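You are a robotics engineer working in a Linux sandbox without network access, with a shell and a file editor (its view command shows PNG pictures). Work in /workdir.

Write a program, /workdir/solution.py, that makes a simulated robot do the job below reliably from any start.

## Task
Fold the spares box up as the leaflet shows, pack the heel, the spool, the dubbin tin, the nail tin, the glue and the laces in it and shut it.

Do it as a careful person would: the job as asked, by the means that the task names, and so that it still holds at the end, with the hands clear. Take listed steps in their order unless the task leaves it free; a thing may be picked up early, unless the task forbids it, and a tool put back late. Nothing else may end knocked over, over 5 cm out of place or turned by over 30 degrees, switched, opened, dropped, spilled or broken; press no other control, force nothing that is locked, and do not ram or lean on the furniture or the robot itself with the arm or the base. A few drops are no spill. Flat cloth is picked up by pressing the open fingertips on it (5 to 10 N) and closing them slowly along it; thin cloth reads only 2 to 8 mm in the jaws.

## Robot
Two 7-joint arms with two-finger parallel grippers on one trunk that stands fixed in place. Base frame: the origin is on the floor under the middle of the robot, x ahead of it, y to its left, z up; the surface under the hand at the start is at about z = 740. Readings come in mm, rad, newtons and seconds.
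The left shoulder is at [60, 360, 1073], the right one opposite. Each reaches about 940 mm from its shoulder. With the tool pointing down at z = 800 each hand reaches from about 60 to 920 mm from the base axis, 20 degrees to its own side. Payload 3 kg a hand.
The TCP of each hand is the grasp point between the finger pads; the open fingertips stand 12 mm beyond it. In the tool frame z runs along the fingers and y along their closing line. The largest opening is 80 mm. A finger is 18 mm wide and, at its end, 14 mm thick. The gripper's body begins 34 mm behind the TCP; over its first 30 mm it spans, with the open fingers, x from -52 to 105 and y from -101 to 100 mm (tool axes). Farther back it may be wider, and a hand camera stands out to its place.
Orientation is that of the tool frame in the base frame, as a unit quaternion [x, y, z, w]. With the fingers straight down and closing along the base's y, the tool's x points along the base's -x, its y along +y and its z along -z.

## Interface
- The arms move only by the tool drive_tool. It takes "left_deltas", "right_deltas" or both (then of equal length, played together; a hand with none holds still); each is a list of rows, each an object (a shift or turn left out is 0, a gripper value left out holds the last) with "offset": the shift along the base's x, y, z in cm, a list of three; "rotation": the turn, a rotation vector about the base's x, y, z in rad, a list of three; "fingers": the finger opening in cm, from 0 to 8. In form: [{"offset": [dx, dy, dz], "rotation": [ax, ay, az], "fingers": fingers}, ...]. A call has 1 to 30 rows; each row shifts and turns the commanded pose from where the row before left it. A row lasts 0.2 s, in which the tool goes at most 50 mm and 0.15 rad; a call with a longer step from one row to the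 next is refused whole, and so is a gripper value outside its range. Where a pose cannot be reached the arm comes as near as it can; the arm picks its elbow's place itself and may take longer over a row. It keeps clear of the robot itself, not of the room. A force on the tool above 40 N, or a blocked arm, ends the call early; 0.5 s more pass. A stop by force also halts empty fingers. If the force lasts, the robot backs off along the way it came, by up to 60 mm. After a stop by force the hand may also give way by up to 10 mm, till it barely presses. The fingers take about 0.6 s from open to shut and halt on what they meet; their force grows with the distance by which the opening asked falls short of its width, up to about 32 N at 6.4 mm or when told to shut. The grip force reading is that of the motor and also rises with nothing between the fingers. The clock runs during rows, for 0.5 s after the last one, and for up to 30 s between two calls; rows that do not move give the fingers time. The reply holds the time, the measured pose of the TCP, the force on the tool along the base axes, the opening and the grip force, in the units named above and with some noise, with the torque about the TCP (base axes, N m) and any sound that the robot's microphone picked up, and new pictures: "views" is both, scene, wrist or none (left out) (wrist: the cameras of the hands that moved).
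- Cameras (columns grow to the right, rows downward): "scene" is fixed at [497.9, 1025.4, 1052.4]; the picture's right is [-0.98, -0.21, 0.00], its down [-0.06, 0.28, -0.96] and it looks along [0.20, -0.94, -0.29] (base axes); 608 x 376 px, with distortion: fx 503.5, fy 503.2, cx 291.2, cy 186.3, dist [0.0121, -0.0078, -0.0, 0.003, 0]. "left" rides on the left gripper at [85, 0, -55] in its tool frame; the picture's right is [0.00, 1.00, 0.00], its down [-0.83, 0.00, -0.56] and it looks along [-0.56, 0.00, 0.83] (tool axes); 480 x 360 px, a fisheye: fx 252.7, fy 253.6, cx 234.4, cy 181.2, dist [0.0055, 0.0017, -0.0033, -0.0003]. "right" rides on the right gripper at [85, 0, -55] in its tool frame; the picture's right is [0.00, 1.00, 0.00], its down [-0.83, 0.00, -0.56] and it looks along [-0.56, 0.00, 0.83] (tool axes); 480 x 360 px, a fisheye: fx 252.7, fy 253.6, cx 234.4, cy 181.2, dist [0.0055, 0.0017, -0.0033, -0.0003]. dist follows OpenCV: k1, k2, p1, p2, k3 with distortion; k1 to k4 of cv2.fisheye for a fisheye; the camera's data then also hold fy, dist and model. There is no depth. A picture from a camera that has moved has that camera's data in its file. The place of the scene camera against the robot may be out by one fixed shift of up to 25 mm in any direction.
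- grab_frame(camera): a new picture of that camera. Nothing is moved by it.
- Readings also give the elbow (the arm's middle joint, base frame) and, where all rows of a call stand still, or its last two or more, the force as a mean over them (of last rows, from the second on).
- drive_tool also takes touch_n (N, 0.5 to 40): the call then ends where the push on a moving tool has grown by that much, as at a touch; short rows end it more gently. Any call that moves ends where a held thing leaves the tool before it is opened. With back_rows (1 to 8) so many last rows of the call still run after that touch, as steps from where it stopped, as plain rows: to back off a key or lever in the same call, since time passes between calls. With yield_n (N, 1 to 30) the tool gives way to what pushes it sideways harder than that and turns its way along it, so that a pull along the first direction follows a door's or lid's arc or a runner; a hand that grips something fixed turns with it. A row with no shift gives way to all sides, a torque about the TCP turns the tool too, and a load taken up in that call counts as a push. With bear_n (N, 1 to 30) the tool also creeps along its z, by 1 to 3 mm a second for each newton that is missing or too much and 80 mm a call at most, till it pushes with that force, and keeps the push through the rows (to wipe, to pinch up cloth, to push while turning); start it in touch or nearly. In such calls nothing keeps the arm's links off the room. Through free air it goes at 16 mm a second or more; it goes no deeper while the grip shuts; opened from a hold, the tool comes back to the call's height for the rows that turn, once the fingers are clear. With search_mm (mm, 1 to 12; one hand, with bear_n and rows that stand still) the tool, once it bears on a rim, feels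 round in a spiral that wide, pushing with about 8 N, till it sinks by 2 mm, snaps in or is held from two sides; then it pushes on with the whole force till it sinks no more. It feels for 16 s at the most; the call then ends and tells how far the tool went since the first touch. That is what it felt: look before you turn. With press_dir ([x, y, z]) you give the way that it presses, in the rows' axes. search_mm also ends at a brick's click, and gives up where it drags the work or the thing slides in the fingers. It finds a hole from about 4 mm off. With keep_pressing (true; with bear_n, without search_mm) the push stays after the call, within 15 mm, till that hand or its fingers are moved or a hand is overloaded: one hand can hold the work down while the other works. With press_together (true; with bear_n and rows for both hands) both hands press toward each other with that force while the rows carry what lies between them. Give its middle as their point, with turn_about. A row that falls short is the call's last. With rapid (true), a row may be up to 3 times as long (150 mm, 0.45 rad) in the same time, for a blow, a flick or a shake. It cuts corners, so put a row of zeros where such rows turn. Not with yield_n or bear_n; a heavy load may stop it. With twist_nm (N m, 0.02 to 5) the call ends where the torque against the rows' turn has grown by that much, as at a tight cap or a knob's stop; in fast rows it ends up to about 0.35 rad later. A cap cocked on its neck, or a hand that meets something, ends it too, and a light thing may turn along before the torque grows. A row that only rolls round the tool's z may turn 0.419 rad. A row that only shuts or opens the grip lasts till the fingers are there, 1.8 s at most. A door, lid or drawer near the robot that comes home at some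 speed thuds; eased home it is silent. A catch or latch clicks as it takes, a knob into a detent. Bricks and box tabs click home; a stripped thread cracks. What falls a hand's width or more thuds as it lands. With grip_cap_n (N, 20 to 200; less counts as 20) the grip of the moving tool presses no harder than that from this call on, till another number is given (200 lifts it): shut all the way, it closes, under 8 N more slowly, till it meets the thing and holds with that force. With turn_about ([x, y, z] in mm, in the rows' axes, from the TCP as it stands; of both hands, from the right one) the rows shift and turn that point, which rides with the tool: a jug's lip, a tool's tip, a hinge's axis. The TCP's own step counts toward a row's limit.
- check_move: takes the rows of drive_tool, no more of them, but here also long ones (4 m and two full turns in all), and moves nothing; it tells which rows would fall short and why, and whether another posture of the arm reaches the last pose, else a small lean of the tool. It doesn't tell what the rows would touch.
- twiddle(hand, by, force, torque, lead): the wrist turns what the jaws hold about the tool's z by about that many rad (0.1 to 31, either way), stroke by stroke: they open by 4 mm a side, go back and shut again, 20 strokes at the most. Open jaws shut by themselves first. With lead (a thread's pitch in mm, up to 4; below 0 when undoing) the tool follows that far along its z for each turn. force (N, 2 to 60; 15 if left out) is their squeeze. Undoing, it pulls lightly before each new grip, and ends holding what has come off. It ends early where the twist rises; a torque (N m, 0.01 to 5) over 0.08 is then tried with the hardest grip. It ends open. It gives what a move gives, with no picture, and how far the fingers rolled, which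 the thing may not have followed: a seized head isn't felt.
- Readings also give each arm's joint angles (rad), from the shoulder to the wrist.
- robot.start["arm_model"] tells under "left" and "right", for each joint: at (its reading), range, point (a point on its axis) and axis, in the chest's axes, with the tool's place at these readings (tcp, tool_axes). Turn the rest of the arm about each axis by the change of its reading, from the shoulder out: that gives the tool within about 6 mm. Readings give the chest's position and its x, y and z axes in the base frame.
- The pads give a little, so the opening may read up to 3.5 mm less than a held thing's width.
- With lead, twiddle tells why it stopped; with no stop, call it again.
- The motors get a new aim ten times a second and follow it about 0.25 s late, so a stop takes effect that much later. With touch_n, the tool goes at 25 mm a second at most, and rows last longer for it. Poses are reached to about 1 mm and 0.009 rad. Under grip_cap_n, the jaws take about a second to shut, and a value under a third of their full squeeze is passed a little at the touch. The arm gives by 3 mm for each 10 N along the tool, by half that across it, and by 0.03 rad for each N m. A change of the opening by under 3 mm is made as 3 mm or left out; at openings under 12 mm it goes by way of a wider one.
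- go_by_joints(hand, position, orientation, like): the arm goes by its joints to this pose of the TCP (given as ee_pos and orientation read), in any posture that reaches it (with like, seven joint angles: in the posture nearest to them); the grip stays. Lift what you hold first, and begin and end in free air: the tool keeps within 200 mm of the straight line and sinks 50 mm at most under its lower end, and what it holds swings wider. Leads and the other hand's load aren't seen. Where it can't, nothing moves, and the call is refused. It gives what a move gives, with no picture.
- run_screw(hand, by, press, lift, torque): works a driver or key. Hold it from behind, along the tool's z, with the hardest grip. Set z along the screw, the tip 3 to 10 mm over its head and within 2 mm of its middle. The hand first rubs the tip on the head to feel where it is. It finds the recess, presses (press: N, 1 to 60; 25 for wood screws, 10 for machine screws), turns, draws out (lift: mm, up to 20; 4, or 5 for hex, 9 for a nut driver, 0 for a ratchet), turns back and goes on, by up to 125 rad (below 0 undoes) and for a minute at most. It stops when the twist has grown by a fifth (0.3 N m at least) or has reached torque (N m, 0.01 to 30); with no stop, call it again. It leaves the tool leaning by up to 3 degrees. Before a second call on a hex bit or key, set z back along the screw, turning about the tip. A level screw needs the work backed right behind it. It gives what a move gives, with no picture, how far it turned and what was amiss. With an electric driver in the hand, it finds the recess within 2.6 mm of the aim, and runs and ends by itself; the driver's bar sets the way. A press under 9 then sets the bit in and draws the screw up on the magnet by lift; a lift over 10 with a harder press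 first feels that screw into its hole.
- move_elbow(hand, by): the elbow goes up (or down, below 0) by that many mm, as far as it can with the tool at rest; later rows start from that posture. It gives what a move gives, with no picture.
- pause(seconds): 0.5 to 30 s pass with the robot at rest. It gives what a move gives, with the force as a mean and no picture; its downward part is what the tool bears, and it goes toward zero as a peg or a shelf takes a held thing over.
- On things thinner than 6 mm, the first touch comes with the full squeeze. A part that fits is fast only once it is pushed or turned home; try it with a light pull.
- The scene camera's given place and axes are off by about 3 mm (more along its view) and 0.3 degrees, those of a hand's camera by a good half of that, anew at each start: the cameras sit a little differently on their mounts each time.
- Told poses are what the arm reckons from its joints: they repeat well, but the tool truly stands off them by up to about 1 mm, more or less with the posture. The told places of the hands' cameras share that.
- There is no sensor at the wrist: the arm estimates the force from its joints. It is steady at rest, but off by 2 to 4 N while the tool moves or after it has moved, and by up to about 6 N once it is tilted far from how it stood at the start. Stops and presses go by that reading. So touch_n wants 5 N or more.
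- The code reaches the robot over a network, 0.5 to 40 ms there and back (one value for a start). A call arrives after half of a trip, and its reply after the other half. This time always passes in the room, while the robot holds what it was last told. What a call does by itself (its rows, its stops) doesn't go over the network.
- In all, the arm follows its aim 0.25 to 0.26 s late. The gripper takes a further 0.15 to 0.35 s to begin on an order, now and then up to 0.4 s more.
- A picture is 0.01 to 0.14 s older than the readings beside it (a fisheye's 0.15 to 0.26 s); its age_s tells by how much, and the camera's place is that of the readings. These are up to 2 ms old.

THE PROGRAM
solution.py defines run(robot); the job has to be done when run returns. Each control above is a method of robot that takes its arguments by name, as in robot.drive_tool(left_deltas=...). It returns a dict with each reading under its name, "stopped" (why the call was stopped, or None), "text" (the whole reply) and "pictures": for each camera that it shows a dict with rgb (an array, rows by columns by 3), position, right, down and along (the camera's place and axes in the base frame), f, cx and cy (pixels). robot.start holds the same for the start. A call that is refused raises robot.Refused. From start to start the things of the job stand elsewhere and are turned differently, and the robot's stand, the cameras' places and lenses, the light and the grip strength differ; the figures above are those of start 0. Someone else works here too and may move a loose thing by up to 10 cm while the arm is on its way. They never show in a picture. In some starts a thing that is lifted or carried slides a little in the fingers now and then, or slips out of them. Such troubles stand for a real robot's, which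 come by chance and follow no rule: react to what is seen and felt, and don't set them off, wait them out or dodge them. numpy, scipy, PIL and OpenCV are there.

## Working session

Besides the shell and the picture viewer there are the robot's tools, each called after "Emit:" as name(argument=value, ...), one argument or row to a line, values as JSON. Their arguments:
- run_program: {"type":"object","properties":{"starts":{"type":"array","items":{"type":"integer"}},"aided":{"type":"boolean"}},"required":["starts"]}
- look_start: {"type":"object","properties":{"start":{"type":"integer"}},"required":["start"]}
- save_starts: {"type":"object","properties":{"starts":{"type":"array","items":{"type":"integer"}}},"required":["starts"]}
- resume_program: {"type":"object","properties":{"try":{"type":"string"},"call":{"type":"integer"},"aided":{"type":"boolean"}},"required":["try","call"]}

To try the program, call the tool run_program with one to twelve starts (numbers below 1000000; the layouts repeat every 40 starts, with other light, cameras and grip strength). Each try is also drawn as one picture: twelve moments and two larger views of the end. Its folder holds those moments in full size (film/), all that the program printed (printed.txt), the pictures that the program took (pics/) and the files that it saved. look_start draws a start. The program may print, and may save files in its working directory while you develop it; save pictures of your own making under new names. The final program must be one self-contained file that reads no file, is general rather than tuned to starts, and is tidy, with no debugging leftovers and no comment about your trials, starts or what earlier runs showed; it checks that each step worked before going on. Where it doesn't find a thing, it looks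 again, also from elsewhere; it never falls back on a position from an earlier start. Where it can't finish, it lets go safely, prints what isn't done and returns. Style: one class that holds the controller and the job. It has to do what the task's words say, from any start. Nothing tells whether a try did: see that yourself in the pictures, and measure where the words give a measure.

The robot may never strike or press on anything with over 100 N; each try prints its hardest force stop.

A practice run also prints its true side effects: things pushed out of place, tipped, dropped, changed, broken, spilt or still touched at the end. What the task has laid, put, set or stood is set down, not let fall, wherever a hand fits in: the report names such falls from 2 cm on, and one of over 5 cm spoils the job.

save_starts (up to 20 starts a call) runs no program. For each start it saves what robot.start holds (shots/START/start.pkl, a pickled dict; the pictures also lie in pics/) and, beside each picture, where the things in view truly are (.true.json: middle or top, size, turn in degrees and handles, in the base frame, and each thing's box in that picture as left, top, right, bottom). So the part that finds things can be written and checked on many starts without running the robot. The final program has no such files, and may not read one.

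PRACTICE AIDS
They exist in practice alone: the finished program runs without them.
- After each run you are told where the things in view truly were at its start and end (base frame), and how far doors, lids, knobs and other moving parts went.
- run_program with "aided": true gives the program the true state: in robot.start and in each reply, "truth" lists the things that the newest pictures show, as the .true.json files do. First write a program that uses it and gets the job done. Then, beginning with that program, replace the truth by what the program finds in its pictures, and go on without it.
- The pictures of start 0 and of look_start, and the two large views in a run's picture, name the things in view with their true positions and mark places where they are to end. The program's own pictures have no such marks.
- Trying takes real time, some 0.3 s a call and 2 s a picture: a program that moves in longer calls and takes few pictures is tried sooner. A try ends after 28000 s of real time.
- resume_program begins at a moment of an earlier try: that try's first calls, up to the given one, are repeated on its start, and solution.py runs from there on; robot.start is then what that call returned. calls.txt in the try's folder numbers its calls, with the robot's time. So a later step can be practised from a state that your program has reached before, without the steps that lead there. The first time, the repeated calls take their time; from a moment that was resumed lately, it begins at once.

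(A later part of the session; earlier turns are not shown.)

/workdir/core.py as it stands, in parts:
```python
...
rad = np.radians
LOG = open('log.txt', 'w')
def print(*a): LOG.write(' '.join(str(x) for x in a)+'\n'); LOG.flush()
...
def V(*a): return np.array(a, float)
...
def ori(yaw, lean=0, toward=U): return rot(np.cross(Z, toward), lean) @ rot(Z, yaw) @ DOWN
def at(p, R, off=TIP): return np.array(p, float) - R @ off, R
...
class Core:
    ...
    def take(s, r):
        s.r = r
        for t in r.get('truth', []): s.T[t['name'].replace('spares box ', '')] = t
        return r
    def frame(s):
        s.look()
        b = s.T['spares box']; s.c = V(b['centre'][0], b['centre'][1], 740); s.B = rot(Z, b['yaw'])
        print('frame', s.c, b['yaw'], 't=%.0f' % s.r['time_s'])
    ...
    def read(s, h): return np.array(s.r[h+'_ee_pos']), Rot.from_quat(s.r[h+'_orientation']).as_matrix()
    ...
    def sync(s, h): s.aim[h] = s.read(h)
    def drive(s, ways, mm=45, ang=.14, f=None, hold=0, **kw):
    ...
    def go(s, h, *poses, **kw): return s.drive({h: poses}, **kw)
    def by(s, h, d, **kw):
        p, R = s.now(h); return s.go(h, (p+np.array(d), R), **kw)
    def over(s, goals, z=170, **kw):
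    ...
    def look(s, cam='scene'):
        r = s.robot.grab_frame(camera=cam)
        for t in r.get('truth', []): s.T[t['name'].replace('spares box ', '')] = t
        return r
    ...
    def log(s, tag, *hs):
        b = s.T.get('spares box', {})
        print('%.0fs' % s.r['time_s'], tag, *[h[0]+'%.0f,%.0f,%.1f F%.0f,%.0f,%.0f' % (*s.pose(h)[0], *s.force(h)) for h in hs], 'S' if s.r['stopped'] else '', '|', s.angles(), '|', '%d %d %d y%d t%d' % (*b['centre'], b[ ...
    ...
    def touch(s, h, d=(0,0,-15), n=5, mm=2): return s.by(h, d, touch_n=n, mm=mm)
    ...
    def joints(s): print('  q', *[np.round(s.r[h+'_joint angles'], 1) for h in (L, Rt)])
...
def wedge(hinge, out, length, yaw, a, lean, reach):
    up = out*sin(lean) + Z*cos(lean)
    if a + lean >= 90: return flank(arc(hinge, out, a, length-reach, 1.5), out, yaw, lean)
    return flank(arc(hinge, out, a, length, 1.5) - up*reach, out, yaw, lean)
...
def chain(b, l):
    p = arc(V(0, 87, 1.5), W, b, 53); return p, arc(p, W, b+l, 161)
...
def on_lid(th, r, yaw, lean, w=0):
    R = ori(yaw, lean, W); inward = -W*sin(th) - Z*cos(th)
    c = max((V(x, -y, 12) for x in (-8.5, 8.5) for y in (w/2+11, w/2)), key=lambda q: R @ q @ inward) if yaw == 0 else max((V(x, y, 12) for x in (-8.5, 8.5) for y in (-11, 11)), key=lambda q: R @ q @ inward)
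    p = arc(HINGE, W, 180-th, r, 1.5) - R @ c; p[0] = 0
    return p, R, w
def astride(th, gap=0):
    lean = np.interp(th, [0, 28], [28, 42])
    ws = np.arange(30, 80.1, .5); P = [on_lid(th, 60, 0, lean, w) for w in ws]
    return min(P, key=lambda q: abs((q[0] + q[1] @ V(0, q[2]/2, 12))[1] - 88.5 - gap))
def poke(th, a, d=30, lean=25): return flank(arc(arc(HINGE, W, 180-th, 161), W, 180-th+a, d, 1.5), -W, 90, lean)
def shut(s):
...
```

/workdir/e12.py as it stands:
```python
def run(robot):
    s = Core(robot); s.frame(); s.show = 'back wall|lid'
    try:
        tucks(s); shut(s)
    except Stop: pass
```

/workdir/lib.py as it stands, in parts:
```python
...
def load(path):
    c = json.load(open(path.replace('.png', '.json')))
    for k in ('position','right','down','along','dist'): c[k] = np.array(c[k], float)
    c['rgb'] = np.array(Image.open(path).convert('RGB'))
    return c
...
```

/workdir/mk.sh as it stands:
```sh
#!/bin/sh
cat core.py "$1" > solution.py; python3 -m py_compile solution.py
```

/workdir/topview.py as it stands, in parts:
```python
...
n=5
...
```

```bash
cd /workdir && python3 - <<'E'
import json,glob
for f in sorted(glob.glob('runs/003_start0/pics/*_left.json')):
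    c=json.load(open(f)); print(f, [round(x) for x in c['position']], [round(x,2) for x in c['along']])
E
```

```text
runs/003_start0/pics/000_left.json [513, 327, 1062] [0.56, 0.0, -0.83]
runs/003_start0/pics/001_left.json [820, 422, 1032] [0.79, 0.0, -0.61]
runs/003_start0/pics/002_left.json [822, 411, 1031] [0.8, 0.0, -0.61]
runs/003_start0/pics/003_left.json [825, 372, 1030] [0.8, -0.0, -0.59]
runs/003_start0/pics/004_left.json [826, 339, 1029] [0.81, -0.0, -0.59]
runs/003_start0/pics/006_left.json [798, 152, 959] [0.81, 0.0, -0.59]
runs/003_start0/pics/007_left.json [797, 227, 960] [0.81, 0.0, -0.59]
runs/003_start0/pics/008_left.json [798, 330, 960] [0.81, 0.0, -0.58]
runs/003_start0/pics/010_left.json [797, 431, 960] [0.81, -0.0, -0.58]
runs/003_start0/pics/012_left.json [560, 479, 901] [0.07, 0.0, -1.0]
runs/003_start0/pics/014_left.json [559, 321, 899] [0.07, 0.0, -1.0]
runs/003_start0/pics/015_left.json [560, 129, 900] [0.07, 0.0, -1.0]
runs/003_start0/pics/016_left.json [665, 107, 900] [0.07, -0.01, -1.0]
runs/003_start0/pics/018_left.json [700, 300, 899] [0.07, -0.0, -1.0]
runs/003_start0/pics/019_left.json [697, 480, 900] [0.08, 0.0, -1.0]
```

```bash
cd /workdir && python3 - <<'E'
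import cv2,numpy as np
a=[cv2.resize(cv2.imread(f'runs/003_start0/pics/{i}_left.png'),None,fx=1.6,fy=1.6,interpolation=cv2.INTER_CUBIC) for i in ('006','007','008','010')]
cv2.imwrite('v/a.png',np.vstack([np.hstack(a[:2]),np.hstack(a[2:])]))
E
```

```text
(no output)
```

View /workdir/v/a.png

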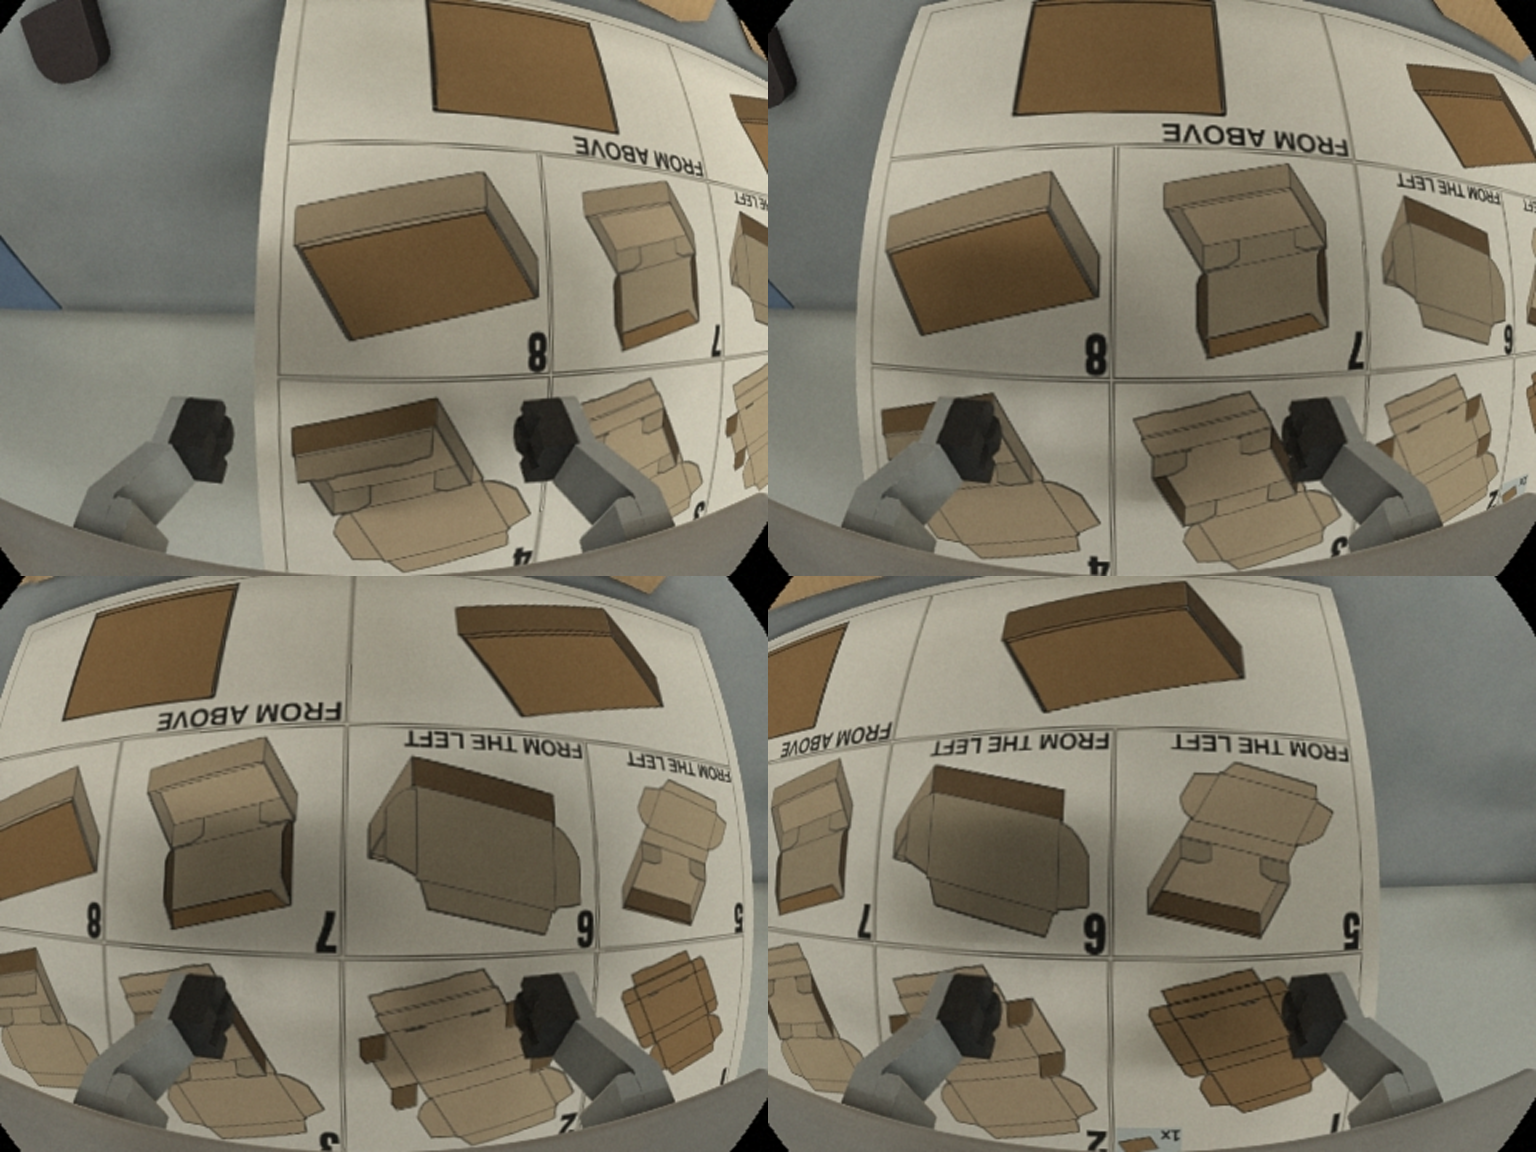

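```bash
cd /workdir && cat runs/049_start30/log.txt | cut -c1-220; sed -n '/^def shut/,/^def run/p' runs/049_start30/solution.py; grep -n "drive_tool" runs/049_start30/calls.txt | tail -22 | tr '\n' ';'
```

```text
frame [526.  -4. 740.] 0.0 t=462
468s hold r0,-84,71.7 F-5,-2,18  | LLW=95 Ld=6 LFl=97 RLW=96 | 527 -4 741 y0 t0 
  q [-0.5  0.5  0.4  2.4  0.8  0.6 -2.4] [ 0.   0.5  0.4  2.3  1.1  0.4 -2.2]
477s push l-0,127,197.6 F1,-1,-2 r0,-84,71.7 F-4,-2,17  | LLW=95 Ld=10 LFl=97 RLW=96 | 527 -4 742 y0 t0 
480s push l-1,20,177.6 F-1,0,-2 r1,-84,71.7 F-4,-2,17  | LLW=95 Ld=34 LFl=97 RLW=96 | 527 -4 742 y0 t1 
483s push l-0,-24,130.0 F-1,-0,-2 r1,-84,71.7 F-4,-2,17  | LLW=94 Ld=62 LFl=97 RLW=96 | 527 -4 741 y0 t0 
485s free l0,-24,129.9 F1,-0,-1  | BW=91 LLW=94 Ld=60 LFl=97 RLW=96 | 526 -10 741 y0 t0 
487s push l1,-32,112.7 F-0,1,-0  | BW=91 LLW=94 Ld=68 LFl=97 RLW=96 | 526 -12 741 y0 t0 
489s push l0,-38,94.2 F-1,0,0  | BW=91 LLW=94 Ld=77 LFl=97 RLW=96 | 526 -13 741 y0 t0 
490s push l0,-40,77.7 F0,0,-1  | BW=91 LLW=94 Ld=86 LFl=97 RLW=96 | 526 -13 741 y0 t0 
492s touch l-0,-40,65.6 F-1,-1,0 S | BW=91 LLW=94 Ld=92 LFl=97 RLW=96 | 526 -13 741 y0 t0 
498s press l0,-41,64.9 F-7,4,20  | BW=91 LLW=94 Ld=92 LFl=98 RLW=96 | 526 -13 741 y0 t0 
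502s off l0,-41,175.5 F-0,-1,-2  | BW=81 LLW=94 Ld=58 LFl=97 RLW=96 | 526 -17 741 y0 t0 
512s later l-0,-41,175.5 F-0,-1,-2  | BW=81 LLW=93 Ld=58 LFl=97 RLW=94 | 526 -17 741 y0 t0 
def shut(s):
    R = ori(90, 35, -W)
    s.over({Rt: at(V(0, -77, 74), R)}, z=130, f=60); s.touch(Rt, (0,0,-20), mm=3)
    s.by(Rt, (0,0,0), bear_n=18, keep_pressing=True, hold=3, press_dir=-Z); s.pressing.add(Rt); s.log('hold', Rt)
    def Q(b, l, lean): return wedge(chain(b, l)[0], W, 161, -90, b+l, lean, 22)
    p, R = Q(15, 0, 35)
    s.over({L: (p + W*30, R)}, z=230, f=0); s.joints()
    for A in (((15, 0, 35), (30, 2, 35), (45, 5, 35), (60, 8, 32), (75, 10, 28)), ((90, 20, 22), (90, 35, 20)), ((90, 50, 18), (90, 62, 16))):
        s.go(L, *[Q(*a) for a in A], mm=10, hold=2); s.look(); s.look(Rt); s.log('push', L, Rt)
    s.by(Rt, -W*25 + Z*20); s.sync(Rt); s.pressing.discard(Rt); s.by(Rt, -W*60 + Z*30); s.look(); s.log('free', L)
    for l in (70, 78, 85):
        s.go(L, lid_push(s, 90, l, 139, 14), mm=5, hold=2); s.look(); s.look(L); s.log('push', L)
    s.by(L, -Z*20, touch_n=15, mm=3); s.look(); s.look(L); s.log('touch', L)
    s.by(L, (0,0,0), bear_n=20, hold=25, press_dir=-Z); s.look(); s.look(L); s.log('press', L)
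    s.by(L, Z*40, mm=4, hold=1); s.by(L, Z*80); s.look(); s.look(L); s.log('off', L)
    s.take(s.robot.pause(seconds=10)); s.look(); s.look(L); s.log('later', L)
def run(robot):
278:278 454.9 s drive_tool;279:279 455.8 s drive_tool;281:281 457.6 s drive_tool;282:282 458.5 s drive_tool;283:283 462.0 s drive_tool;286:286 464.7 s drive_tool;287:287 466.5 s drive_tool;288:288 467.8 s drive_tool;289:289 469.9 s drive_tool;290:290 476.4 s drive_tool;291:291 477.1 s drive_tool;294:294 480.5 s drive_tool;297:297 482.8 s drive_tool;300:300 483.5 s drive_tool;301:301 485.2 s drive_tool;303:303 486.9 s drive_tool;306:306 488.7 s drive_tool;309:309 490.4 s drive_tool;312:312 492.2 s drive_tool;315:315 497.9 s drive_tool;318:318 500.7 s drive_tool;319:319 501.6 s drive_tool;
```

```bash
cd /workdir && python3 - <<'E'
import builtins
exec(open('core.py').read().replace("LOG = open('log.txt', 'w')","import sys; LOG=sys.stdout"))
for th,g in ((32,8),(28,6),(28,0),(22,0),(13,0),(0,0)):
    p,R,w=astride(th,g); print(th,g,p,w,'rear',p+R@V(0,w/2,12),'front',p+R@V(0,-w/2,12), p+R@V(0,-w/2-11,12))
E
grep -n "left_width\|width" runs/052_start30/printed.txt | head; ls runs/052_start30 runs/052_start30/pics | head -30
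```

```text
32 8 [ 0.  74.7 69.7] 80.0 rear [ 0.  96.4 34. ] front [ 0.  36.9 87.6] [ 0.  28.7 94.9]
28 6 [ 0.  72.5 66.1] 80.0 rear [ 0.  94.2 30.5] front [ 0.  34.7 84. ] [ 0.  26.6 91.4]
28 0 [ 0.  69.7 68.7] 72.5 rear [ 0.  88.6 35.5] front [ 0.  34.7 84. ] [ 0.  26.6 91.4]
22 0 [ 0.  67.8 64.7] 73.0 rear [ 0.  88.7 32.4] front [ 0.  31.9 78.4] [ 0.  23.4 85.3]
13 0 [ 0.  65.5 58.8] 72.5 rear [ 0.  88.6 28.4] front [ 0.  28.9 69.5] [ 0.  19.8 75.7]
0 0 [ 0.  63.3 50.3] 69.5 rear [ 0.  88.4 23.4] front [ 0. 27. 56.] [ 0.  17.3 61.2]
runs/052_start30:
calls.txt
film
film.png
log.txt
pics
printed.txt
solution.py

runs/052_start30/pics:
211_scene.json
211_scene.png
212_scene.json
212_scene.png
216_scene.json
216_scene.png
218_scene.json
218_scene.png
221_left.json
221_left.png
223_scene.json
223_scene.png
225_scene.json
225_scene.png
227_scene.json
227_scene.png
229_scene.json
229_scene.png
233_scene.json
233_scene.png
```

```bash
cd /workdir && python3 - <<'E'
s=open('core.py').read()
i=s.index('def shut(s):')
s=s[:i]+'''def shut(s):
    s.over({Rt: at(V(0, -78, 76), ori(90, 50, -W))}, z=130, f=60); s.touch(Rt, (0,0,-20), mm=3)
    s.by(Rt, (0,0,0), bear_n=18, keep_pressing=True, hold=3, press_dir=-Z); s.pressing.add(Rt); s.log('hold', Rt)
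    def Q(b, l, lean, reach): return wedge(chain(b, l)[0], W, 161, -90, b+l, lean, reach)
    p, R = Q(11, 0, 40, 12)
    s.over({L: (p + W*45, R)}, z=230, f=0); s.look(); s.log('behind', L)
    for A in (((11, 0, 40, 12), (30, 2, 40, 12)), ((45, 5, 40, 14), (60, 8, 35, 20)), ((75, 10, 30, 24), (90, 18, 30, 24)), ((90, 30, 30, 24), (90, 42, 30, 24))):
        s.go(L, *[Q(*a) for a in A], mm=12); s.look(); s.look(Rt); s.log('push', L, Rt)
    s.by(Rt, Z*18, hold=1); s.sync(Rt); s.pressing.discard(Rt); s.by(Rt, -W*60); s.look(); s.look(Rt); s.log('free', L)
    s.go(L, *[on_lid(46, 137, y, 30) for y in (-90, -60, -30, 0)], on_lid(40, 120, 0, 33, 40), on_lid(38, 110, 0, 33, 80), on_lid(35, 60, 0, 33, 80), astride(32, 8), astride(28, 6), astride(28, 1), mm=8, hold=2); s.look(); s.look(Rt); s.log('astride', L); s.joints()
    p, R = poke(28, 40); s.go(Rt, (V(0, -135, p[2]), R), (p, R))
    for A in (((28, 55), (28, 70), (28, 85)), ((27, 102), (22, 102)), ((17, 102), (15, 102, 25), (13, 101, 20), (11, 99, 16))):
        s.drive({L: [astride(a[0], 1) for a in A], Rt: [poke(*a) for a in A]}, mm=3, hold=2); s.look(); s.look(Rt); s.log('poke', L, Rt)
    s.by(Rt, -W*40 + Z*10, mm=10); s.look(); s.look(Rt); s.log('tucked', L)
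    for th in (7, 3, -1, -4):
        s.go(L, astride(th, 1), mm=3, hold=2); s.look(); s.look(Rt); s.log('push', L)
    s.take(s.robot.pause(seconds=4)); s.by(L, W*8 + Z*5, mm=3); s.by(L, W*10 + Z*20, mm=4, hold=2); s.look(); s.look(Rt); s.log('eased', L)
    s.by(L, W*100 + Z*140); s.look(); s.look(Rt); s.log('off', L)
    for k in range(3): s.take(s.robot.pause(seconds=10)); s.look(); s.look(Rt); s.log('later')
'''
open('core.py','w').write(s)
open('e12.py','w').write('''def run(robot):
    s = Core(robot); s.frame(); s.show = 'back wall|lid'
    try:
        shut(s)
    except Stop: pass
''')
E
./mk.sh e12.py
```

```text
(no output)
```

Emit:
resume_program(
  try="052_start30",
  call=258,
  aided=true,
)

```text
start 30: the program ran to its end; ended at 511 s after 68 calls; force stops 0; side effects: none; picture: runs/053_start30/film.png
truly, at the start (base frame, mm): spares box middle [512.0, 126.0, 741.0], turned 11.0 degrees; heel middle [706.0, -129.0, 748.0], turned -102.0 degrees; spares box inside top [512.0, 127.0, 743.0], turned 11.0 degrees; spool middle [673.0, -286.0, 751.0], turned -104.0 degrees; dubbin tin middle [553.0, -304.0, 748.0], turned 21.0 degrees; nail tin middle [582.0, -145.0, 748.0], turned -157.0 degrees; glue middle [404.0, -170.0, 749.0], turned -44.0 degrees; laces middle [547.0, -221.0, 749.0], turned -9.0 degrees; spares box right side middle [648.0, 152.0, 741.0], turned to 0.0 degrees (shut 90.0, open 0.0); spares box back wall middle [491.0, 237.0, 741.0], turned to -0.0 degrees (shut 90.0, open 0.0); spares box right back ear middle [627.0, 262.0, 741.0], turned to 0.0 degrees (shut 90.0, open 0.0); spares box front wall middle [534.0, 15.0, 741.0], turned to -0.0 degrees (shut 90.0, open 0.0); spares box right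 front ear middle [669.0, 41.0, 741.0], turned to -0.0 degrees (shut 90.0, open 0.0); spares box wall top middle [539.0, -15.0, 741.0], turned to -0.0 degrees (shut 90.0, open 0.0); spares box left side middle [377.0, 100.0, 741.0], turned to 0.0 degrees (shut 90.0, open 0.0); spares box inner wall middle [545.0, -44.0, 741.0], turned to -0.0 degrees (shut 90.0, open 0.0)
truly, at the end (base frame, mm): spares box middle [557.0, -125.0, 741.0], turned 12.0 degrees; heel middle [707.0, -130.0, 748.0], turned -98.0 degrees; spares box inside top [556.0, -123.0, 743.0], turned 12.0 degrees; nail tin middle [604.0, -229.0, 748.0], turned -177.0 degrees; glue middle [404.0, -170.0, 749.0], turned -44.0 degrees; laces middle [548.0, -242.0, 749.0], turned -10.0 degrees; spares box wall top middle [573.0, -207.0, 795.0], turned to 80.3 degrees (shut 90.0, open 0.0); spares box left side middle [447.0, -147.0, 768.0], turned to 88.6 degrees (shut 90.0, open 0.0); spares box inner wall middle [573.0, -203.0, 770.0], turned to 98.8 degrees (shut 90.0, open 0.0); spares box lid flap middle [516.0, 73.0, 935.0], turned to 60.3 degrees (shut 90.0, open 0.0); spares box left back ear middle [459.0, -63.0, 769.0], turned to 94.8 degrees (shut 90.0, open 0.0); spares box front wall middle [574.0, -210.0, 768.0], turned to 89.6 degrees (shut 90.0, open 0.0); spares box back wall middle [535.0, -21.0, 759.0], turned to 41.7 degrees (shut 90.0, open 0.0); spares box right back ear middle [622.0, -29.0, 769.0], turned to 94.4 degrees (shut 90.0, open 0.0); spares box right front ear middle [654.0, -190.0, 769.0], turned to 89.9 degrees (shut 90.0, open 0.0); spares box right side middle [667.0, -103.0, 768.0], turned to 88.6 degrees (shut 90.0, open 0.0)
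truly, parts that move: spares box right side turns from 90 (shut) to 0 (open) degrees: 0 at the start, 0 to 89.5 on the way, 88.6 at the end; spares box back wall turns from 90 (shut) to 0 (open) degrees: -0 at the start, -0 to 90.6 on the way, 41.7 at the end; spares box right back ear turns from 90 (shut) to 0 (open) degrees: 0 at the start, 0 to 95 on the way, 94.4 at the end; spares box front wall turns from 90 (shut) to 0 (open) degrees: -0 at the start, -0 to 90.3 on the way, 89.6 at the end; spares box right front ear turns from 90 (shut) to 0 (open) degrees: -0 at the start, -0 to 90.4 on the way, 89.9 at the end; spares box wall top turns from 90 (shut) to 0 (open) degrees: -0 at the start, -0 to 80.7 on the way, 80.3 at the end; spares box left side turns from 90 (shut) to 0 (open) degrees: 0 at the start, 0 to 89.8 on the way, 88.6 at the end; spares box inner wall turns from 90 (shut) to 0 (open) degrees: -0 at the start, -0 to 99.9 on the way, 98.8 at the end
```

```bash
cd /workdir && cat runs/053_start30/log.txt | cut -c1-200
```

```text
frame [526.  -2. 740.] 0.0 t=420
428s hold r-0,-87,71.2 F-3,-1,20  | LFl=61 | 526 -2 741 y0 t0 
432s behind l0,350,36.4 F-1,-2,-1  | Ld=-2 LFl=61 | 526 -2 741 y0 t0 
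435s push l-1,277,107.1 F-0,-1,-2 r-0,-87,71.2 F-3,-1,18  | LLW=94 Ld=3 LFl=60 RLW=96 | 526 -2 742 y1 t0 
438s push l-0,182,183.1 F-1,-1,-2 r0,-88,71.1 F-2,-4,19  | LLW=94 Ld=9 LFl=60 RLW=96 | 526 -2 744 y0 t2 
441s push l-0,61,191.8 F0,-1,-1 r0,-87,71.1 F-2,-4,17  | LLW=94 Ld=16 LFl=60 RLW=96 | 526 -2 743 y1 t1 
442s push l-0,11,164.2 F1,0,-0 r0,-87,71.1 F-2,-3,20  | LLW=94 Ld=40 LFl=60 RLW=96 | 526 -2 742 y0 t1 
444s free l0,11,164.2 F-0,-2,-0  | BW=91 LLW=94 Ld=38 LFl=60 RLW=96 | 526 -10 741 y0 t0 
452s astride l0,71,67.8 F-1,-1,-2  | BW=57 LLW=94 Ld=20 LFl=60 RLW=96 | 557 -120 741 y11 t0 
  q [ 0.2  0.5  0.3  2.2  1.4  0.5 -0.9] [-0.9  0.9  1.1  2.4  0.3  0.2 -1.9]
457s poke l0,71,68.1 F-1,-1,-3 r0,-86,112.7 F-2,-1,1  | BW=57 LLW=94 Ld=20 LFl=60 RLW=96 | 556 -121 741 y11 t0 
460s poke l0,70,64.3 F-2,-1,-2 r0,-82,92.6 F-1,-2,1  | BW=58 LLW=94 Ld=20 LFl=60 RLW=96 | 556 -121 741 y11 t0 
463s poke l0,66,57.1 F-0,-0,-3 r1,-86,76.7 F0,-2,1  | BW=62 LLW=94 Ld=21 LFl=60 RLW=96 | 556 -122 742 y12 t0 
465s tucked l0,66,57.1 F-0,0,-3  | BW=61 LLW=94 Ld=21 LFl=60 RLW=96 | 556 -122 741 y12 t0 
466s push l0,66,54.8 F-1,0,-2  | BW=62 LLW=94 Ld=21 LFl=60 RLW=96 | 556 -122 741 y12 t0 
467s push l0,65,51.9 F-1,-1,-2  | BW=62 LLW=94 Ld=21 LFl=60 RLW=96 | 556 -124 741 y12 t0 
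469s push l-0,65,48.8 F-0,-1,-1  | BW=63 LLW=94 Ld=21 LFl=60 RLW=96 | 556 -124 741 y12 t0 
470s push l0,64,45.9 F-0,-1,-3  | BW=63 LLW=94 Ld=21 LFl=60 RLW=96 | 556 -125 741 y12 t0 
478s eased l0,83,70.3 F-2,-1,-2  | BW=58 LLW=94 Ld=20 LFl=60 RLW=96 | 557 -125 741 y12 t0 
479s off l0,182,210.6 F2,-0,-1  | BW=42 LLW=94 Ld=20 LFl=60 RLW=96 | 557 -125 741 y12 t0 
490s later  | BW=42 LLW=94 Ld=20 LFl=60 RLW=96 | 557 -125 741 y12 t0 
500s later  | BW=42 LLW=94 Ld=20 LFl=60 RLW=96 | 557 -125 741 y12 t0 
511s later  | BW=42 LLW=94 Ld=20 LFl=60 RLW=96 | 557 -125 741 y12 t0 
```

```bash
cd /workdir && python3 - <<'E'
s=open('core.py').read()
a="    s.by(Rt, Z*18, hold=1); s.sync(Rt); s.pressing.discard(Rt); s.by(Rt, -W*60); s.look(); s.look(Rt); s.log('free', L)\n"
s=s.replace(a,'')
b="s.log('astride', L); s.joints()\n"
s=s.replace(b,b+"    s.by(Rt, Z*9, hold=1); s.by(Rt, -W*45); s.sync(Rt); s.pressing.discard(Rt); s.look(); s.look(Rt); s.log('free', L)\n")
s=s.replace("ori(90, 50, -W))}, z=130, f=60","ori(90, 53, -W))}, z=130, f=60")
open('core.py','w').write(s)
E
./mk.sh e12.py
```

```text
(no output)
```

Emit:
resume_program(
  try="052_start30",
  call=258,
  aided=true,
)

```text
start 30: the program ran to its end; ended at 510 s after 68 calls; force stops 0; side effects: none; picture: runs/054_start30/film.png
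truly, at the start (base frame, mm): spares box middle [512.0, 126.0, 741.0], turned 11.0 degrees; heel middle [706.0, -129.0, 748.0], turned -102.0 degrees; spares box inside top [512.0, 127.0, 743.0], turned 11.0 degrees; spool middle [673.0, -286.0, 751.0], turned -104.0 degrees; dubbin tin middle [553.0, -304.0, 748.0], turned 21.0 degrees; nail tin middle [582.0, -145.0, 748.0], turned -157.0 degrees; glue middle [404.0, -170.0, 749.0], turned -44.0 degrees; laces middle [547.0, -221.0, 749.0], turned -9.0 degrees; spares box right side middle [648.0, 152.0, 741.0], turned to 0.0 degrees (shut 90.0, open 0.0); spares box back wall middle [491.0, 237.0, 741.0], turned to -0.0 degrees (shut 90.0, open 0.0); spares box right back ear middle [627.0, 262.0, 741.0], turned to 0.0 degrees (shut 90.0, open 0.0); spares box front wall middle [534.0, 15.0, 741.0], turned to -0.0 degrees (shut 90.0, open 0.0); spares box right front ear middle [669.0, 41.0, 741.0], turned to -0.0 degrees (shut 90.0, open 0.0); spares box wall top middle [539.0, -15.0, 741.0], turned to -0.0 degrees (shut 90.0, open 0.0); spares box left side middle [377.0, 100.0, 741.0], turned to 0.0 degrees (shut 90.0, open 0.0); spares box inner wall middle [545.0, -44.0, 741.0], turned to -0.0 degrees (shut 90.0, open 0.0)
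truly, at the end (base frame, mm): spares box middle [526.0, 2.0, 741.0], turned 0.0 degrees; heel middle [706.0, -129.0, 748.0], turned -102.0 degrees; spool middle [673.0, -286.0, 751.0], turned -104.0 degrees; dubbin tin middle [553.0, -304.0, 748.0], turned 21.0 degrees; nail tin middle [582.0, -145.0, 748.0], turned -157.0 degrees; glue middle [404.0, -170.0, 749.0], turned -44.0 degrees; laces middle [547.0, -221.0, 749.0], turned -9.0 degrees; spares box wall top middle [526.0, -81.0, 795.0], turned to 81.4 degrees (shut 90.0, open 0.0); spares box front wall middle [526.0, -85.0, 768.0], turned to 89.5 degrees (shut 90.0, open 0.0); spares box inner wall middle [526.0, -78.0, 769.0], turned to 97.8 degrees (shut 90.0, open 0.0); spares box lid flap middle [526.0, -73.0, 767.0], turned to 86.1 degrees (shut 90.0, open 0.0); spares box lid middle [526.0, 9.0, 792.0], turned to 93.7 degrees (shut 90.0, open 0.0); spares box right lid wing middle [631.0, 6.0, 771.0], turned to 95.9 degrees (shut 90.0, open 0.0); spares box right side middle [638.0, 2.0, 768.0], turned to 89.6 degrees (shut 90.0, open 0.0); spares box left lid wing middle [421.0, 6.0, 771.0], turned to 94.0 degrees (shut 90.0, open 0.0); spares box left side middle [414.0, 2.0, 768.0], turned to 89.6 degrees (shut 90.0, open 0.0)
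truly, parts that move: spares box right side turns from 90 (shut) to 0 (open) degrees: 0 at the start, 0 to 89.6 on the way, 89.6 at the end; spares box back wall turns from 90 (shut) to 0 (open) degrees: -0 at the start, -0 to 90.6 on the way, 88.1 at the end; spares box right back ear turns from 90 (shut) to 0 (open) degrees: 0 at the start, 0 to 94.6 on the way, 92.9 at the end; spares box front wall turns from 90 (shut) to 0 (open) degrees: -0 at the start, -0 to 90 on the way, 89.5 at the end; spares box right front ear turns from 90 (shut) to 0 (open) degrees: -0 at the start, -0 to -0 on the way, -0 at the end; spares box wall top turns from 90 (shut) to 0 (open) degrees: -0 at the start, -0 to 81.4 on the way, 81.4 at the end; spares box left side turns from 90 (shut) to 0 (open) degrees: 0 at the start, 0 to 89.6 on the way, 89.6 at the end; spares box inner wall turns from 90 (shut) to 0 (open) degrees: -0 at the start, -0 to 98.9 on the way, 97.8 at the end
```

```bash
cd /workdir && cat runs/054_start30/log.txt | cut -c1-200
```

```text
frame [526.  -2. 740.] 0.0 t=420
428s hold r0,-86,71.2 F1,-0,17  | BW=13 Ld=-2 LFl=61 RLW=96 | 526 -2 741 y0 t0 
432s behind l0,350,35.0 F-1,-2,-1  | BW=13 LLW=94 Ld=-2 LFl=61 RLW=96 | 526 -2 741 y0 t0 
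435s push l-1,278,107.0 F0,-1,-2 r1,-87,71.3 F1,-2,18  | BW=29 LLW=94 Ld=3 LFl=60 RLW=96 | 526 -2 742 y0 t0 
438s push l0,182,182.6 F0,1,-3 r1,-88,71.3 F0,-3,17  | BW=57 LLW=94 Ld=9 LFl=60 RLW=96 | 526 -2 743 y0 t1 
441s push l-0,60,192.2 F0,0,-1 r1,-88,71.3 F0,-3,18  | BW=91 LLW=94 Ld=16 LFl=60 RLW=96 | 526 -2 743 y0 t1 
442s push l-0,10,164.2 F0,-0,-1 r1,-87,71.3 F0,-2,18  | BW=91 LLW=94 Ld=40 LFl=60 RLW=96 | 526 -2 743 y0 t1 
451s astride l-0,71,68.7 F1,-1,-1  | BW=91 LLW=94 Ld=60 LFl=60 RLW=96 | 526 -2 741 y0 t0 
  q [ 0.2  0.5  0.3  2.2  1.4  0.5 -0.9] [-0.8  1.1  1.1  2.4  0.3  0.1 -1.9]
452s free l-0,71,68.4 F-1,-0,-0  | BW=91 LLW=94 Ld=60 LFl=60 RLW=96 | 525 -3 741 y0 t0 
458s poke l0,71,68.7 F-1,-1,-3 r1,-87,112.7 F-2,-3,1  | BW=90 LLW=94 Ld=62 LFl=84 RLW=96 | 527 0 741 y0 t0 
460s poke l0,70,65.5 F-2,2,0 r1,-83,92.1 F0,-3,2  | BW=88 LLW=94 Ld=70 LFl=98 RLW=96 | 526 0 741 y0 t0 
463s poke l1,67,58.3 F-1,1,1 r1,-86,76.2 F-0,-2,2  | BW=88 LLW=94 Ld=80 LFl=94 RLW=96 | 527 0 741 y0 t0 
464s tucked l0,67,58.2 F-1,1,2  | BW=88 LLW=94 Ld=80 LFl=94 RLW=96 | 526 0 741 y0 t0 
466s push l0,65,55.0 F-2,0,2  | BW=88 LLW=94 Ld=85 LFl=93 RLW=96 | 526 -1 741 y0 t0 
467s push l0,64,52.9 F-1,-2,1  | BW=88 LLW=94 Ld=89 LFl=90 RLW=96 | 526 -2 741 y0 t0 
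468s push l0,64,50.8 F0,-4,2  | BW=88 LLW=94 Ld=91 LFl=88 RLW=96 | 526 -2 741 y0 t0 
469s push l0,64,48.2 F-1,-3,4  | BW=88 LLW=94 Ld=93 LFl=86 RLW=96 | 526 -2 741 y0 t0 
477s eased l0,83,70.2 F-0,-2,-3  | BW=88 LLW=94 Ld=94 LFl=86 RLW=96 | 526 2 741 y0 t0 
479s off l0,183,210.6 F1,-0,-2  | BW=88 LLW=94 Ld=94 LFl=86 RLW=96 | 526 2 741 y0 t0 
489s later  | BW=88 LLW=94 Ld=94 LFl=86 RLW=96 | 526 2 741 y0 t0 
500s later  | BW=88 LLW=94 Ld=94 LFl=86 RLW=96 | 526 2 741 y0 t0 
510s later  | BW=88 LLW=94 Ld=94 LFl=86 RLW=96 | 526 2 741 y0 t0 
```

View /workdir/runs/054_start30/film.png

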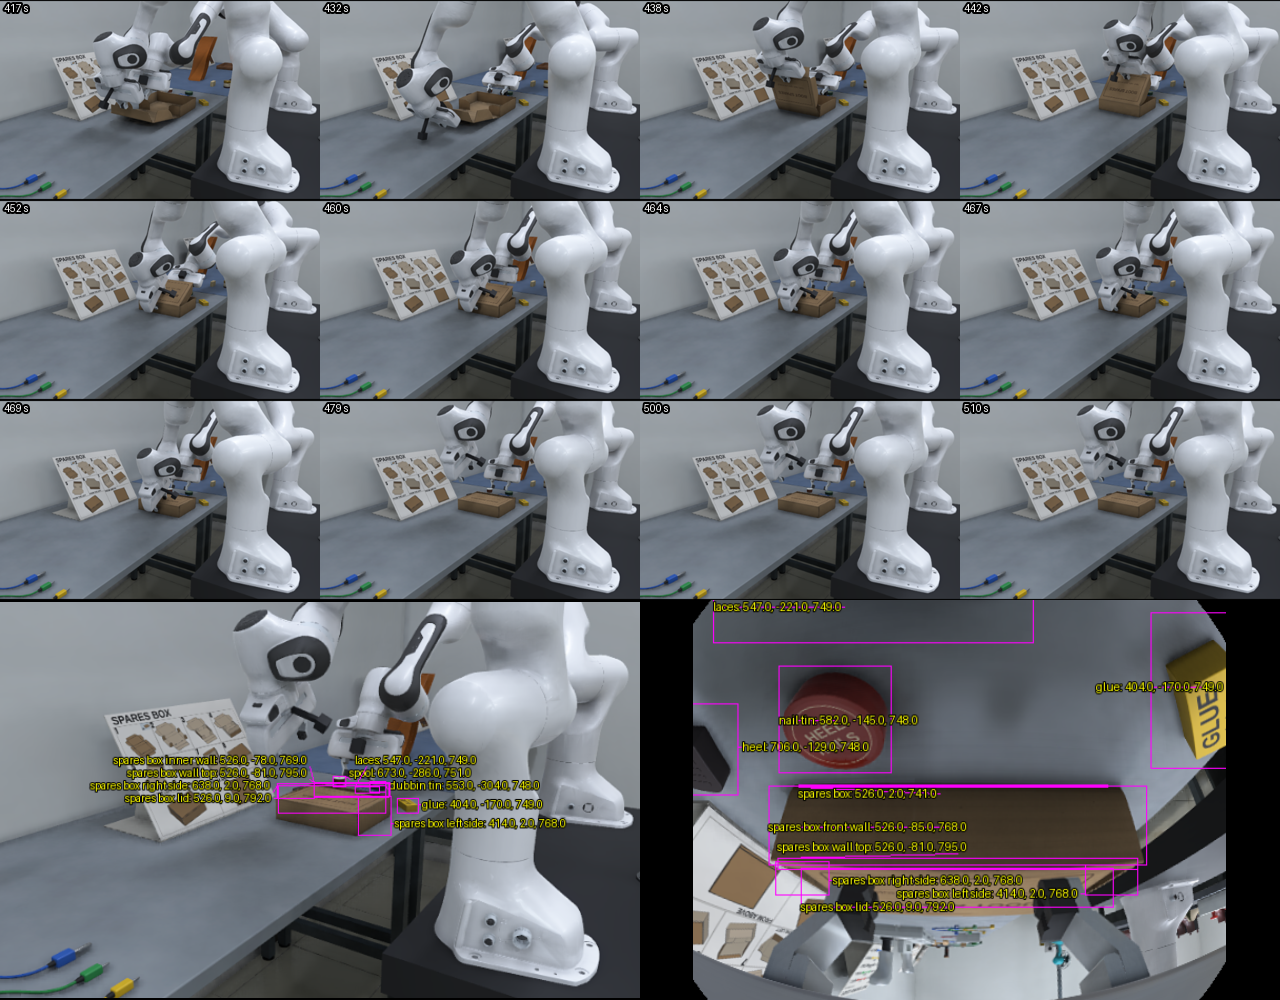

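```bash
cd /workdir; cp core.py old/core_054.py; nproc; free -g | head -2
```

```text
2
               total        used        free      shared  buff/cache   available
Mem:               3           0           3           0           0           3
```

```bash
cd /workdir && cat topview.py; python3 - <<'E'
import json,glob,pickle,numpy as np
names=['heel','spool','dubbin tin','nail tin','glue','laces']
for i in range(40):
    T={}
    for f in glob.glob(f'shots/{i}/pics/*.true.json'):
        t=json.load(open(f))
        for x in (t if isinstance(t,list) else t['things']): T[x['name']]=x
    st=pickle.load(open(f'shots/{i}/start.pkl','rb'))
    b=T['spares box']; lf=T.get('leaflet')
    others=[(n,x['centre'][:2]) for n,x in T.items() if not n.startswith('spares box') and n not in names+['leaflet']]
    far=max((np.hypot(*T[n]['centre'][:2]),T[n]['centre'][:2]) for n in names if n in T)
    print(i,b['centre'],b['yaw'],'LF',lf and (lf['centre'][:2],lf['yaw']),'far %.0f'%far[0],far[1],'miss',[n for n in names if n not in T],np.round(st['left_ee_pos']),np.round(st['right_ee_pos']),others)
E
```

```text
import sys,json,numpy as np,cv2
from lib import *
ids=[int(a) for a in sys.argv[2:]]
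rows=[]
xr,yr=(200,1150),(-600,750)
for i in ids:
    ims=[ortho(load(f'shots/{i}/pics/000_{c}.png'),(0,0),0,xr,yr,740,.3) for c in ('scene','left','right')]
    H,W=ims[0].shape[:2]
    ys=np.linspace(yr[1],yr[0],H)[:,None]*np.ones((1,W))
    w=np.where((ys>0)[...,None],ims[1],ims[2]); w=np.where(w.sum(2,keepdims=True)>0,w,ims[0])
    for im in (w,):
        for x in range(200,1150,100): cv2.line(im,(int((x-200)*.3),0),(int((x-200)*.3),6),(255,255,0)); cv2.putText(im,str(x//100),(int((x-200)*.3),16),0,.35,(255,255,0))
        for y in range(-600,750,100): cv2.putText(im,str(y//100),(0,int((750-y)*.3)),0,.35,(255,255,0))
        cv2.putText(im,f'#{i}',(200,35),0,.5,(255,0,0),2)
    rows.append(w)
n=5
while len(rows)%n: rows.append(np.zeros_like(rows[0]))
Image.fromarray(np.vstack([np.hstack(rows[k:k+n]) for k in range(0,len(rows),n)])).save(sys.argv[1])
0 [654.0, 224.0, 742.0] -6.0 LF None far 840 [839.0, -29.0] miss [] [ 598.  327. 1007.] [ 478. -199. 1002.] []
1 [683.0, 195.0, 742.0] 14.0 LF None far 849 [847.0, -55.0] miss [] [543. 193. 981.] [ 504. -181.  980.] []
2 [638.0, 190.0, 741.0] -3.0 LF None far 811 [781.0, -219.0] miss [] [ 564.  262. 1028.] [ 558. -265. 1009.] []
3 [567.0, 226.0, 741.0] 7.0 LF None far 786 [783.0, 63.0] miss [] [606. 237. 976.] [ 554. -220. 1052.] []
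4 [564.0, 179.0, 741.0] 9.0 LF None far 760 [749.0, -126.0] miss [] [ 503.  142. 1044.] [ 618. -254.  994.] []
5 [629.0, 131.0, 741.0] -20.0 LF None far 898 [871.0, -220.0] miss [] [ 668.  152. 1074.] [ 507. -336.  988.] [('cream jar', [522.0, -547.0]), ('suede eraser', [612.0, -532.0])]
6 [614.0, 285.0, 741.0] 8.0 LF None far 842 [842.0, 13.0] miss [] [ 628.  293. 1068.] [ 517. -173. 1055.] []
7 [684.0, 288.0, 741.0] -8.0 LF None far 866 [859.0, -111.0] miss [] [ 530.  254. 1030.] [ 557. -266. 1072.] [('suede eraser', [612.0, -482.0])]
8 [594.0, 320.0, 741.0] 35.0 LF None far 800 [779.0, -181.0] miss [] [512. 253. 994.] [ 533.  -92. 1047.] []
9 [539.0, 170.0, 741.0] -9.0 LF None far 810 [800.0, -127.0] miss [] [ 625.  261. 1004.] [ 536. -335. 1049.] []
10 [665.0, 183.0, 741.0] -12.0 LF None far 863 [859.0, -88.0] miss [] [602. 300. 975.] [ 579. -287.  979.] [('suede eraser', [612.0, -432.0]), ('cream jar', [522.0, -447.0])]
11 [550.0, 210.0, 741.0] 6.0 LF None far 816 [811.0, -89.0] miss [] [ 492.  232. 1008.] [ 566. -232. 1005.] []
12 [694.0, 210.0, 741.0] 8.0 LF None far 910 [884.0, -215.0] miss [] [ 649.  196. 1059.] [ 592. -263.  982.] [('suede eraser', [662.0, -532.0]), ('cream jar', [572.0, -547.0])]
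13 [622.0, 129.0, 741.0] -13.0 LF None far 842 [820.0, -190.0] miss [] [ 547.  183. 1072.] [ 502. -273. 1075.] []
14 [535.0, 218.0, 742.0] 18.0 LF None far 760 [740.0, -171.0] miss [] [ 499.  227. 1050.] [ 621. -222. 1057.] []
15 [613.0, 236.0, 741.0] 6.0 LF None far 839 [831.0, -115.0] miss [] [ 571.  210. 1014.] [ 586. -268. 1043.] []
16 [568.0, 99.0, 741.0] 14.0 LF ([927.0, 195.0], -88.0) far 892 [862.0, -229.0] miss [] [648. 160. 998.] [ 556. -262. 1017.] []
17 [630.0, 200.0, 741.0] -3.0 LF None far 913 [899.0, -162.0] miss [] [ 637.  176. 1078.] [ 480. -280. 1004.] [('cream jar', [572.0, -547.0])]
18 [613.0, 248.0, 742.0] 20.0 LF None far 858 [822.0, -247.0] miss [] [618. 243. 987.] [ 642. -204.  993.] []
19 [543.0, 214.0, 741.0] 27.0 LF None far 853 [845.0, -114.0] miss [] [ 562.  259. 1041.] [ 582. -319. 1015.] [('suede eraser', [512.0, -532.0])]
20 [645.0, 107.0, 741.0] -8.0 LF None far 974 [899.0, -376.0] miss [] [ 656.  137. 1081.] [ 495. -294.  974.] []
21 [633.0, 287.0, 742.0] -7.0 LF None far 867 [855.0, -142.0] miss [] [ 603.  353. 1064.] [ 579. -159. 1016.] []
22 [475.0, 246.0, 742.0] 11.0 LF ([778.0, 244.0], -88.0) far 717 [678.0, -233.0] miss [] [ 612.  307. 1077.] [ 588. -197.  997.] []
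23 [653.0, 227.0, 741.0] -13.0 LF None far 878 [870.0, -120.0] miss [] [507. 204. 991.] [ 556. -174.  990.] [('suede eraser', [612.0, -432.0])]
24 [652.0, 199.0, 741.0] -18.0 LF None far 890 [854.0, -249.0] miss [] [ 546.  264. 1034.] [ 472. -265.  981.] []
25 [547.0, 175.0, 741.0] 4.0 LF ([904.0, 130.0], -90.0) far 830 [803.0, -208.0] miss [] [649. 136. 972.] [ 588. -286. 1055.] []
26 [590.0, 222.0, 741.0] 25.0 LF None far 816 [816.0, -10.0] miss [] [ 566.  256. 1020.] [ 614. -166. 1040.] []
27 [529.0, 229.0, 742.0] -5.0 LF None far 862 [849.0, -151.0] miss [] [ 560.  216. 1018.] [ 541. -290.  977.] []
28 [589.0, 115.0, 741.0] -1.0 LF None far 715 [664.0, -266.0] miss [] [629. 116. 995.] [ 436. -334. 1051.] []
29 [565.0, 246.0, 742.0] -28.0 LF None far 836 [823.0, -146.0] miss [] [ 497.  259. 1023.] [ 669. -188. 1026.] []
30 [512.0, 126.0, 741.0] 11.0 LF None far 731 [673.0, -286.0] miss [] [550. 150. 983.] [ 583. -357. 1066.] []
31 [592.0, 272.0, 741.0] -1.0 LF None far 867 [860.0, -107.0] miss [] [517. 235. 984.] [ 610. -288. 1059.] []
32 [637.0, 309.0, 742.0] -23.0 LF None far 796 [793.0, -74.0] miss [] [ 601.  310. 1010.] [ 641. -223.  984.] []
33 [515.0, 254.0, 741.0] 22.0 LF None far 742 [732.0, -119.0] miss [] [ 463.  269. 1079.] [ 542. -173.  975.] [('suede eraser', [512.0, -482.0])]
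34 [494.0, 253.0, 741.0] 28.0 LF ([850.0, 234.0], -89.0) far 749 [745.0, -75.0] miss [] [ 622.  282. 1038.] [ 554. -179. 1025.] []
35 [679.0, 185.0, 742.0] 39.0 LF None far 938 [917.0, -197.0] miss [] [ 629.  191. 1023.] [ 496. -351. 1048.] []
36 [647.0, 155.0, 741.0] -11.0 LF None far 846 [812.0, -238.0] miss [] [562. 147. 978.] [ 510. -339.  991.] []
37 [570.0, 224.0, 742.0] 17.0 LF None far 888 [886.0, -53.0] miss [] [597. 236. 988.] [ 619. -221. 1035.] []
38 [507.0, 212.0, 741.0] 1.0 LF None far 801 [785.0, -158.0] miss [] [ 505.  161. 1059.] [ 599. -299. 1079.] []
39 [605.0, 193.0, 741.0] 0.0 LF None far 737 [717.0, -171.0] miss [] [666. 212. 987.] [ 604. -303.  996.] [('suede eraser', [562.0, -432.0]), ('cream jar', [472.0, -447.0])]
```

```bash
cd /workdir && python3 topview.py v/a.png $(seq 0 14); python3 -c "
import pickle
st=pickle.load(open('shots/3/start.pkl','rb')); print(st.keys()); print({k:(v if k!='rgb' else v.shape) for k,v in st['pictures']['left'].items()})"
```

```text
dict_keys(['stopped', 'text', 'time_s', 'left_ee_pos', 'left_orientation', 'left_ft_force', 'left_wrist_torque', 'left_width', 'left_gripper_force', 'left_joint angles', 'left_elbow', 'right_ee_pos', 'right_orientation', 'right_ft_force', 'right_wrist_torque', 'right_width', 'right_gripper_force', 'right_joint angles', 'right_elbow', 'chest position', 'chest axes', 'pictures', 'arm_model'])
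{'position': array([ 520.6,  237.9, 1030.5]), 'right': array([-2.e-04,  1.e+00, -2.e-04]), 'down': array([8.264e-01, 3.000e-04, 5.631e-01]), 'along': array([ 0.5631, -0.    , -0.8264]), 'f': 252.7, 'cx': 234.4, 'cy': 181.2, 'fy': 253.6, 'dist': array([ 0.0055,  0.0017, -0.0033, -0.0003]), 'model': 'fisheye', 'age_s': 0.23, 'rgb': (360, 480, 3)}
```

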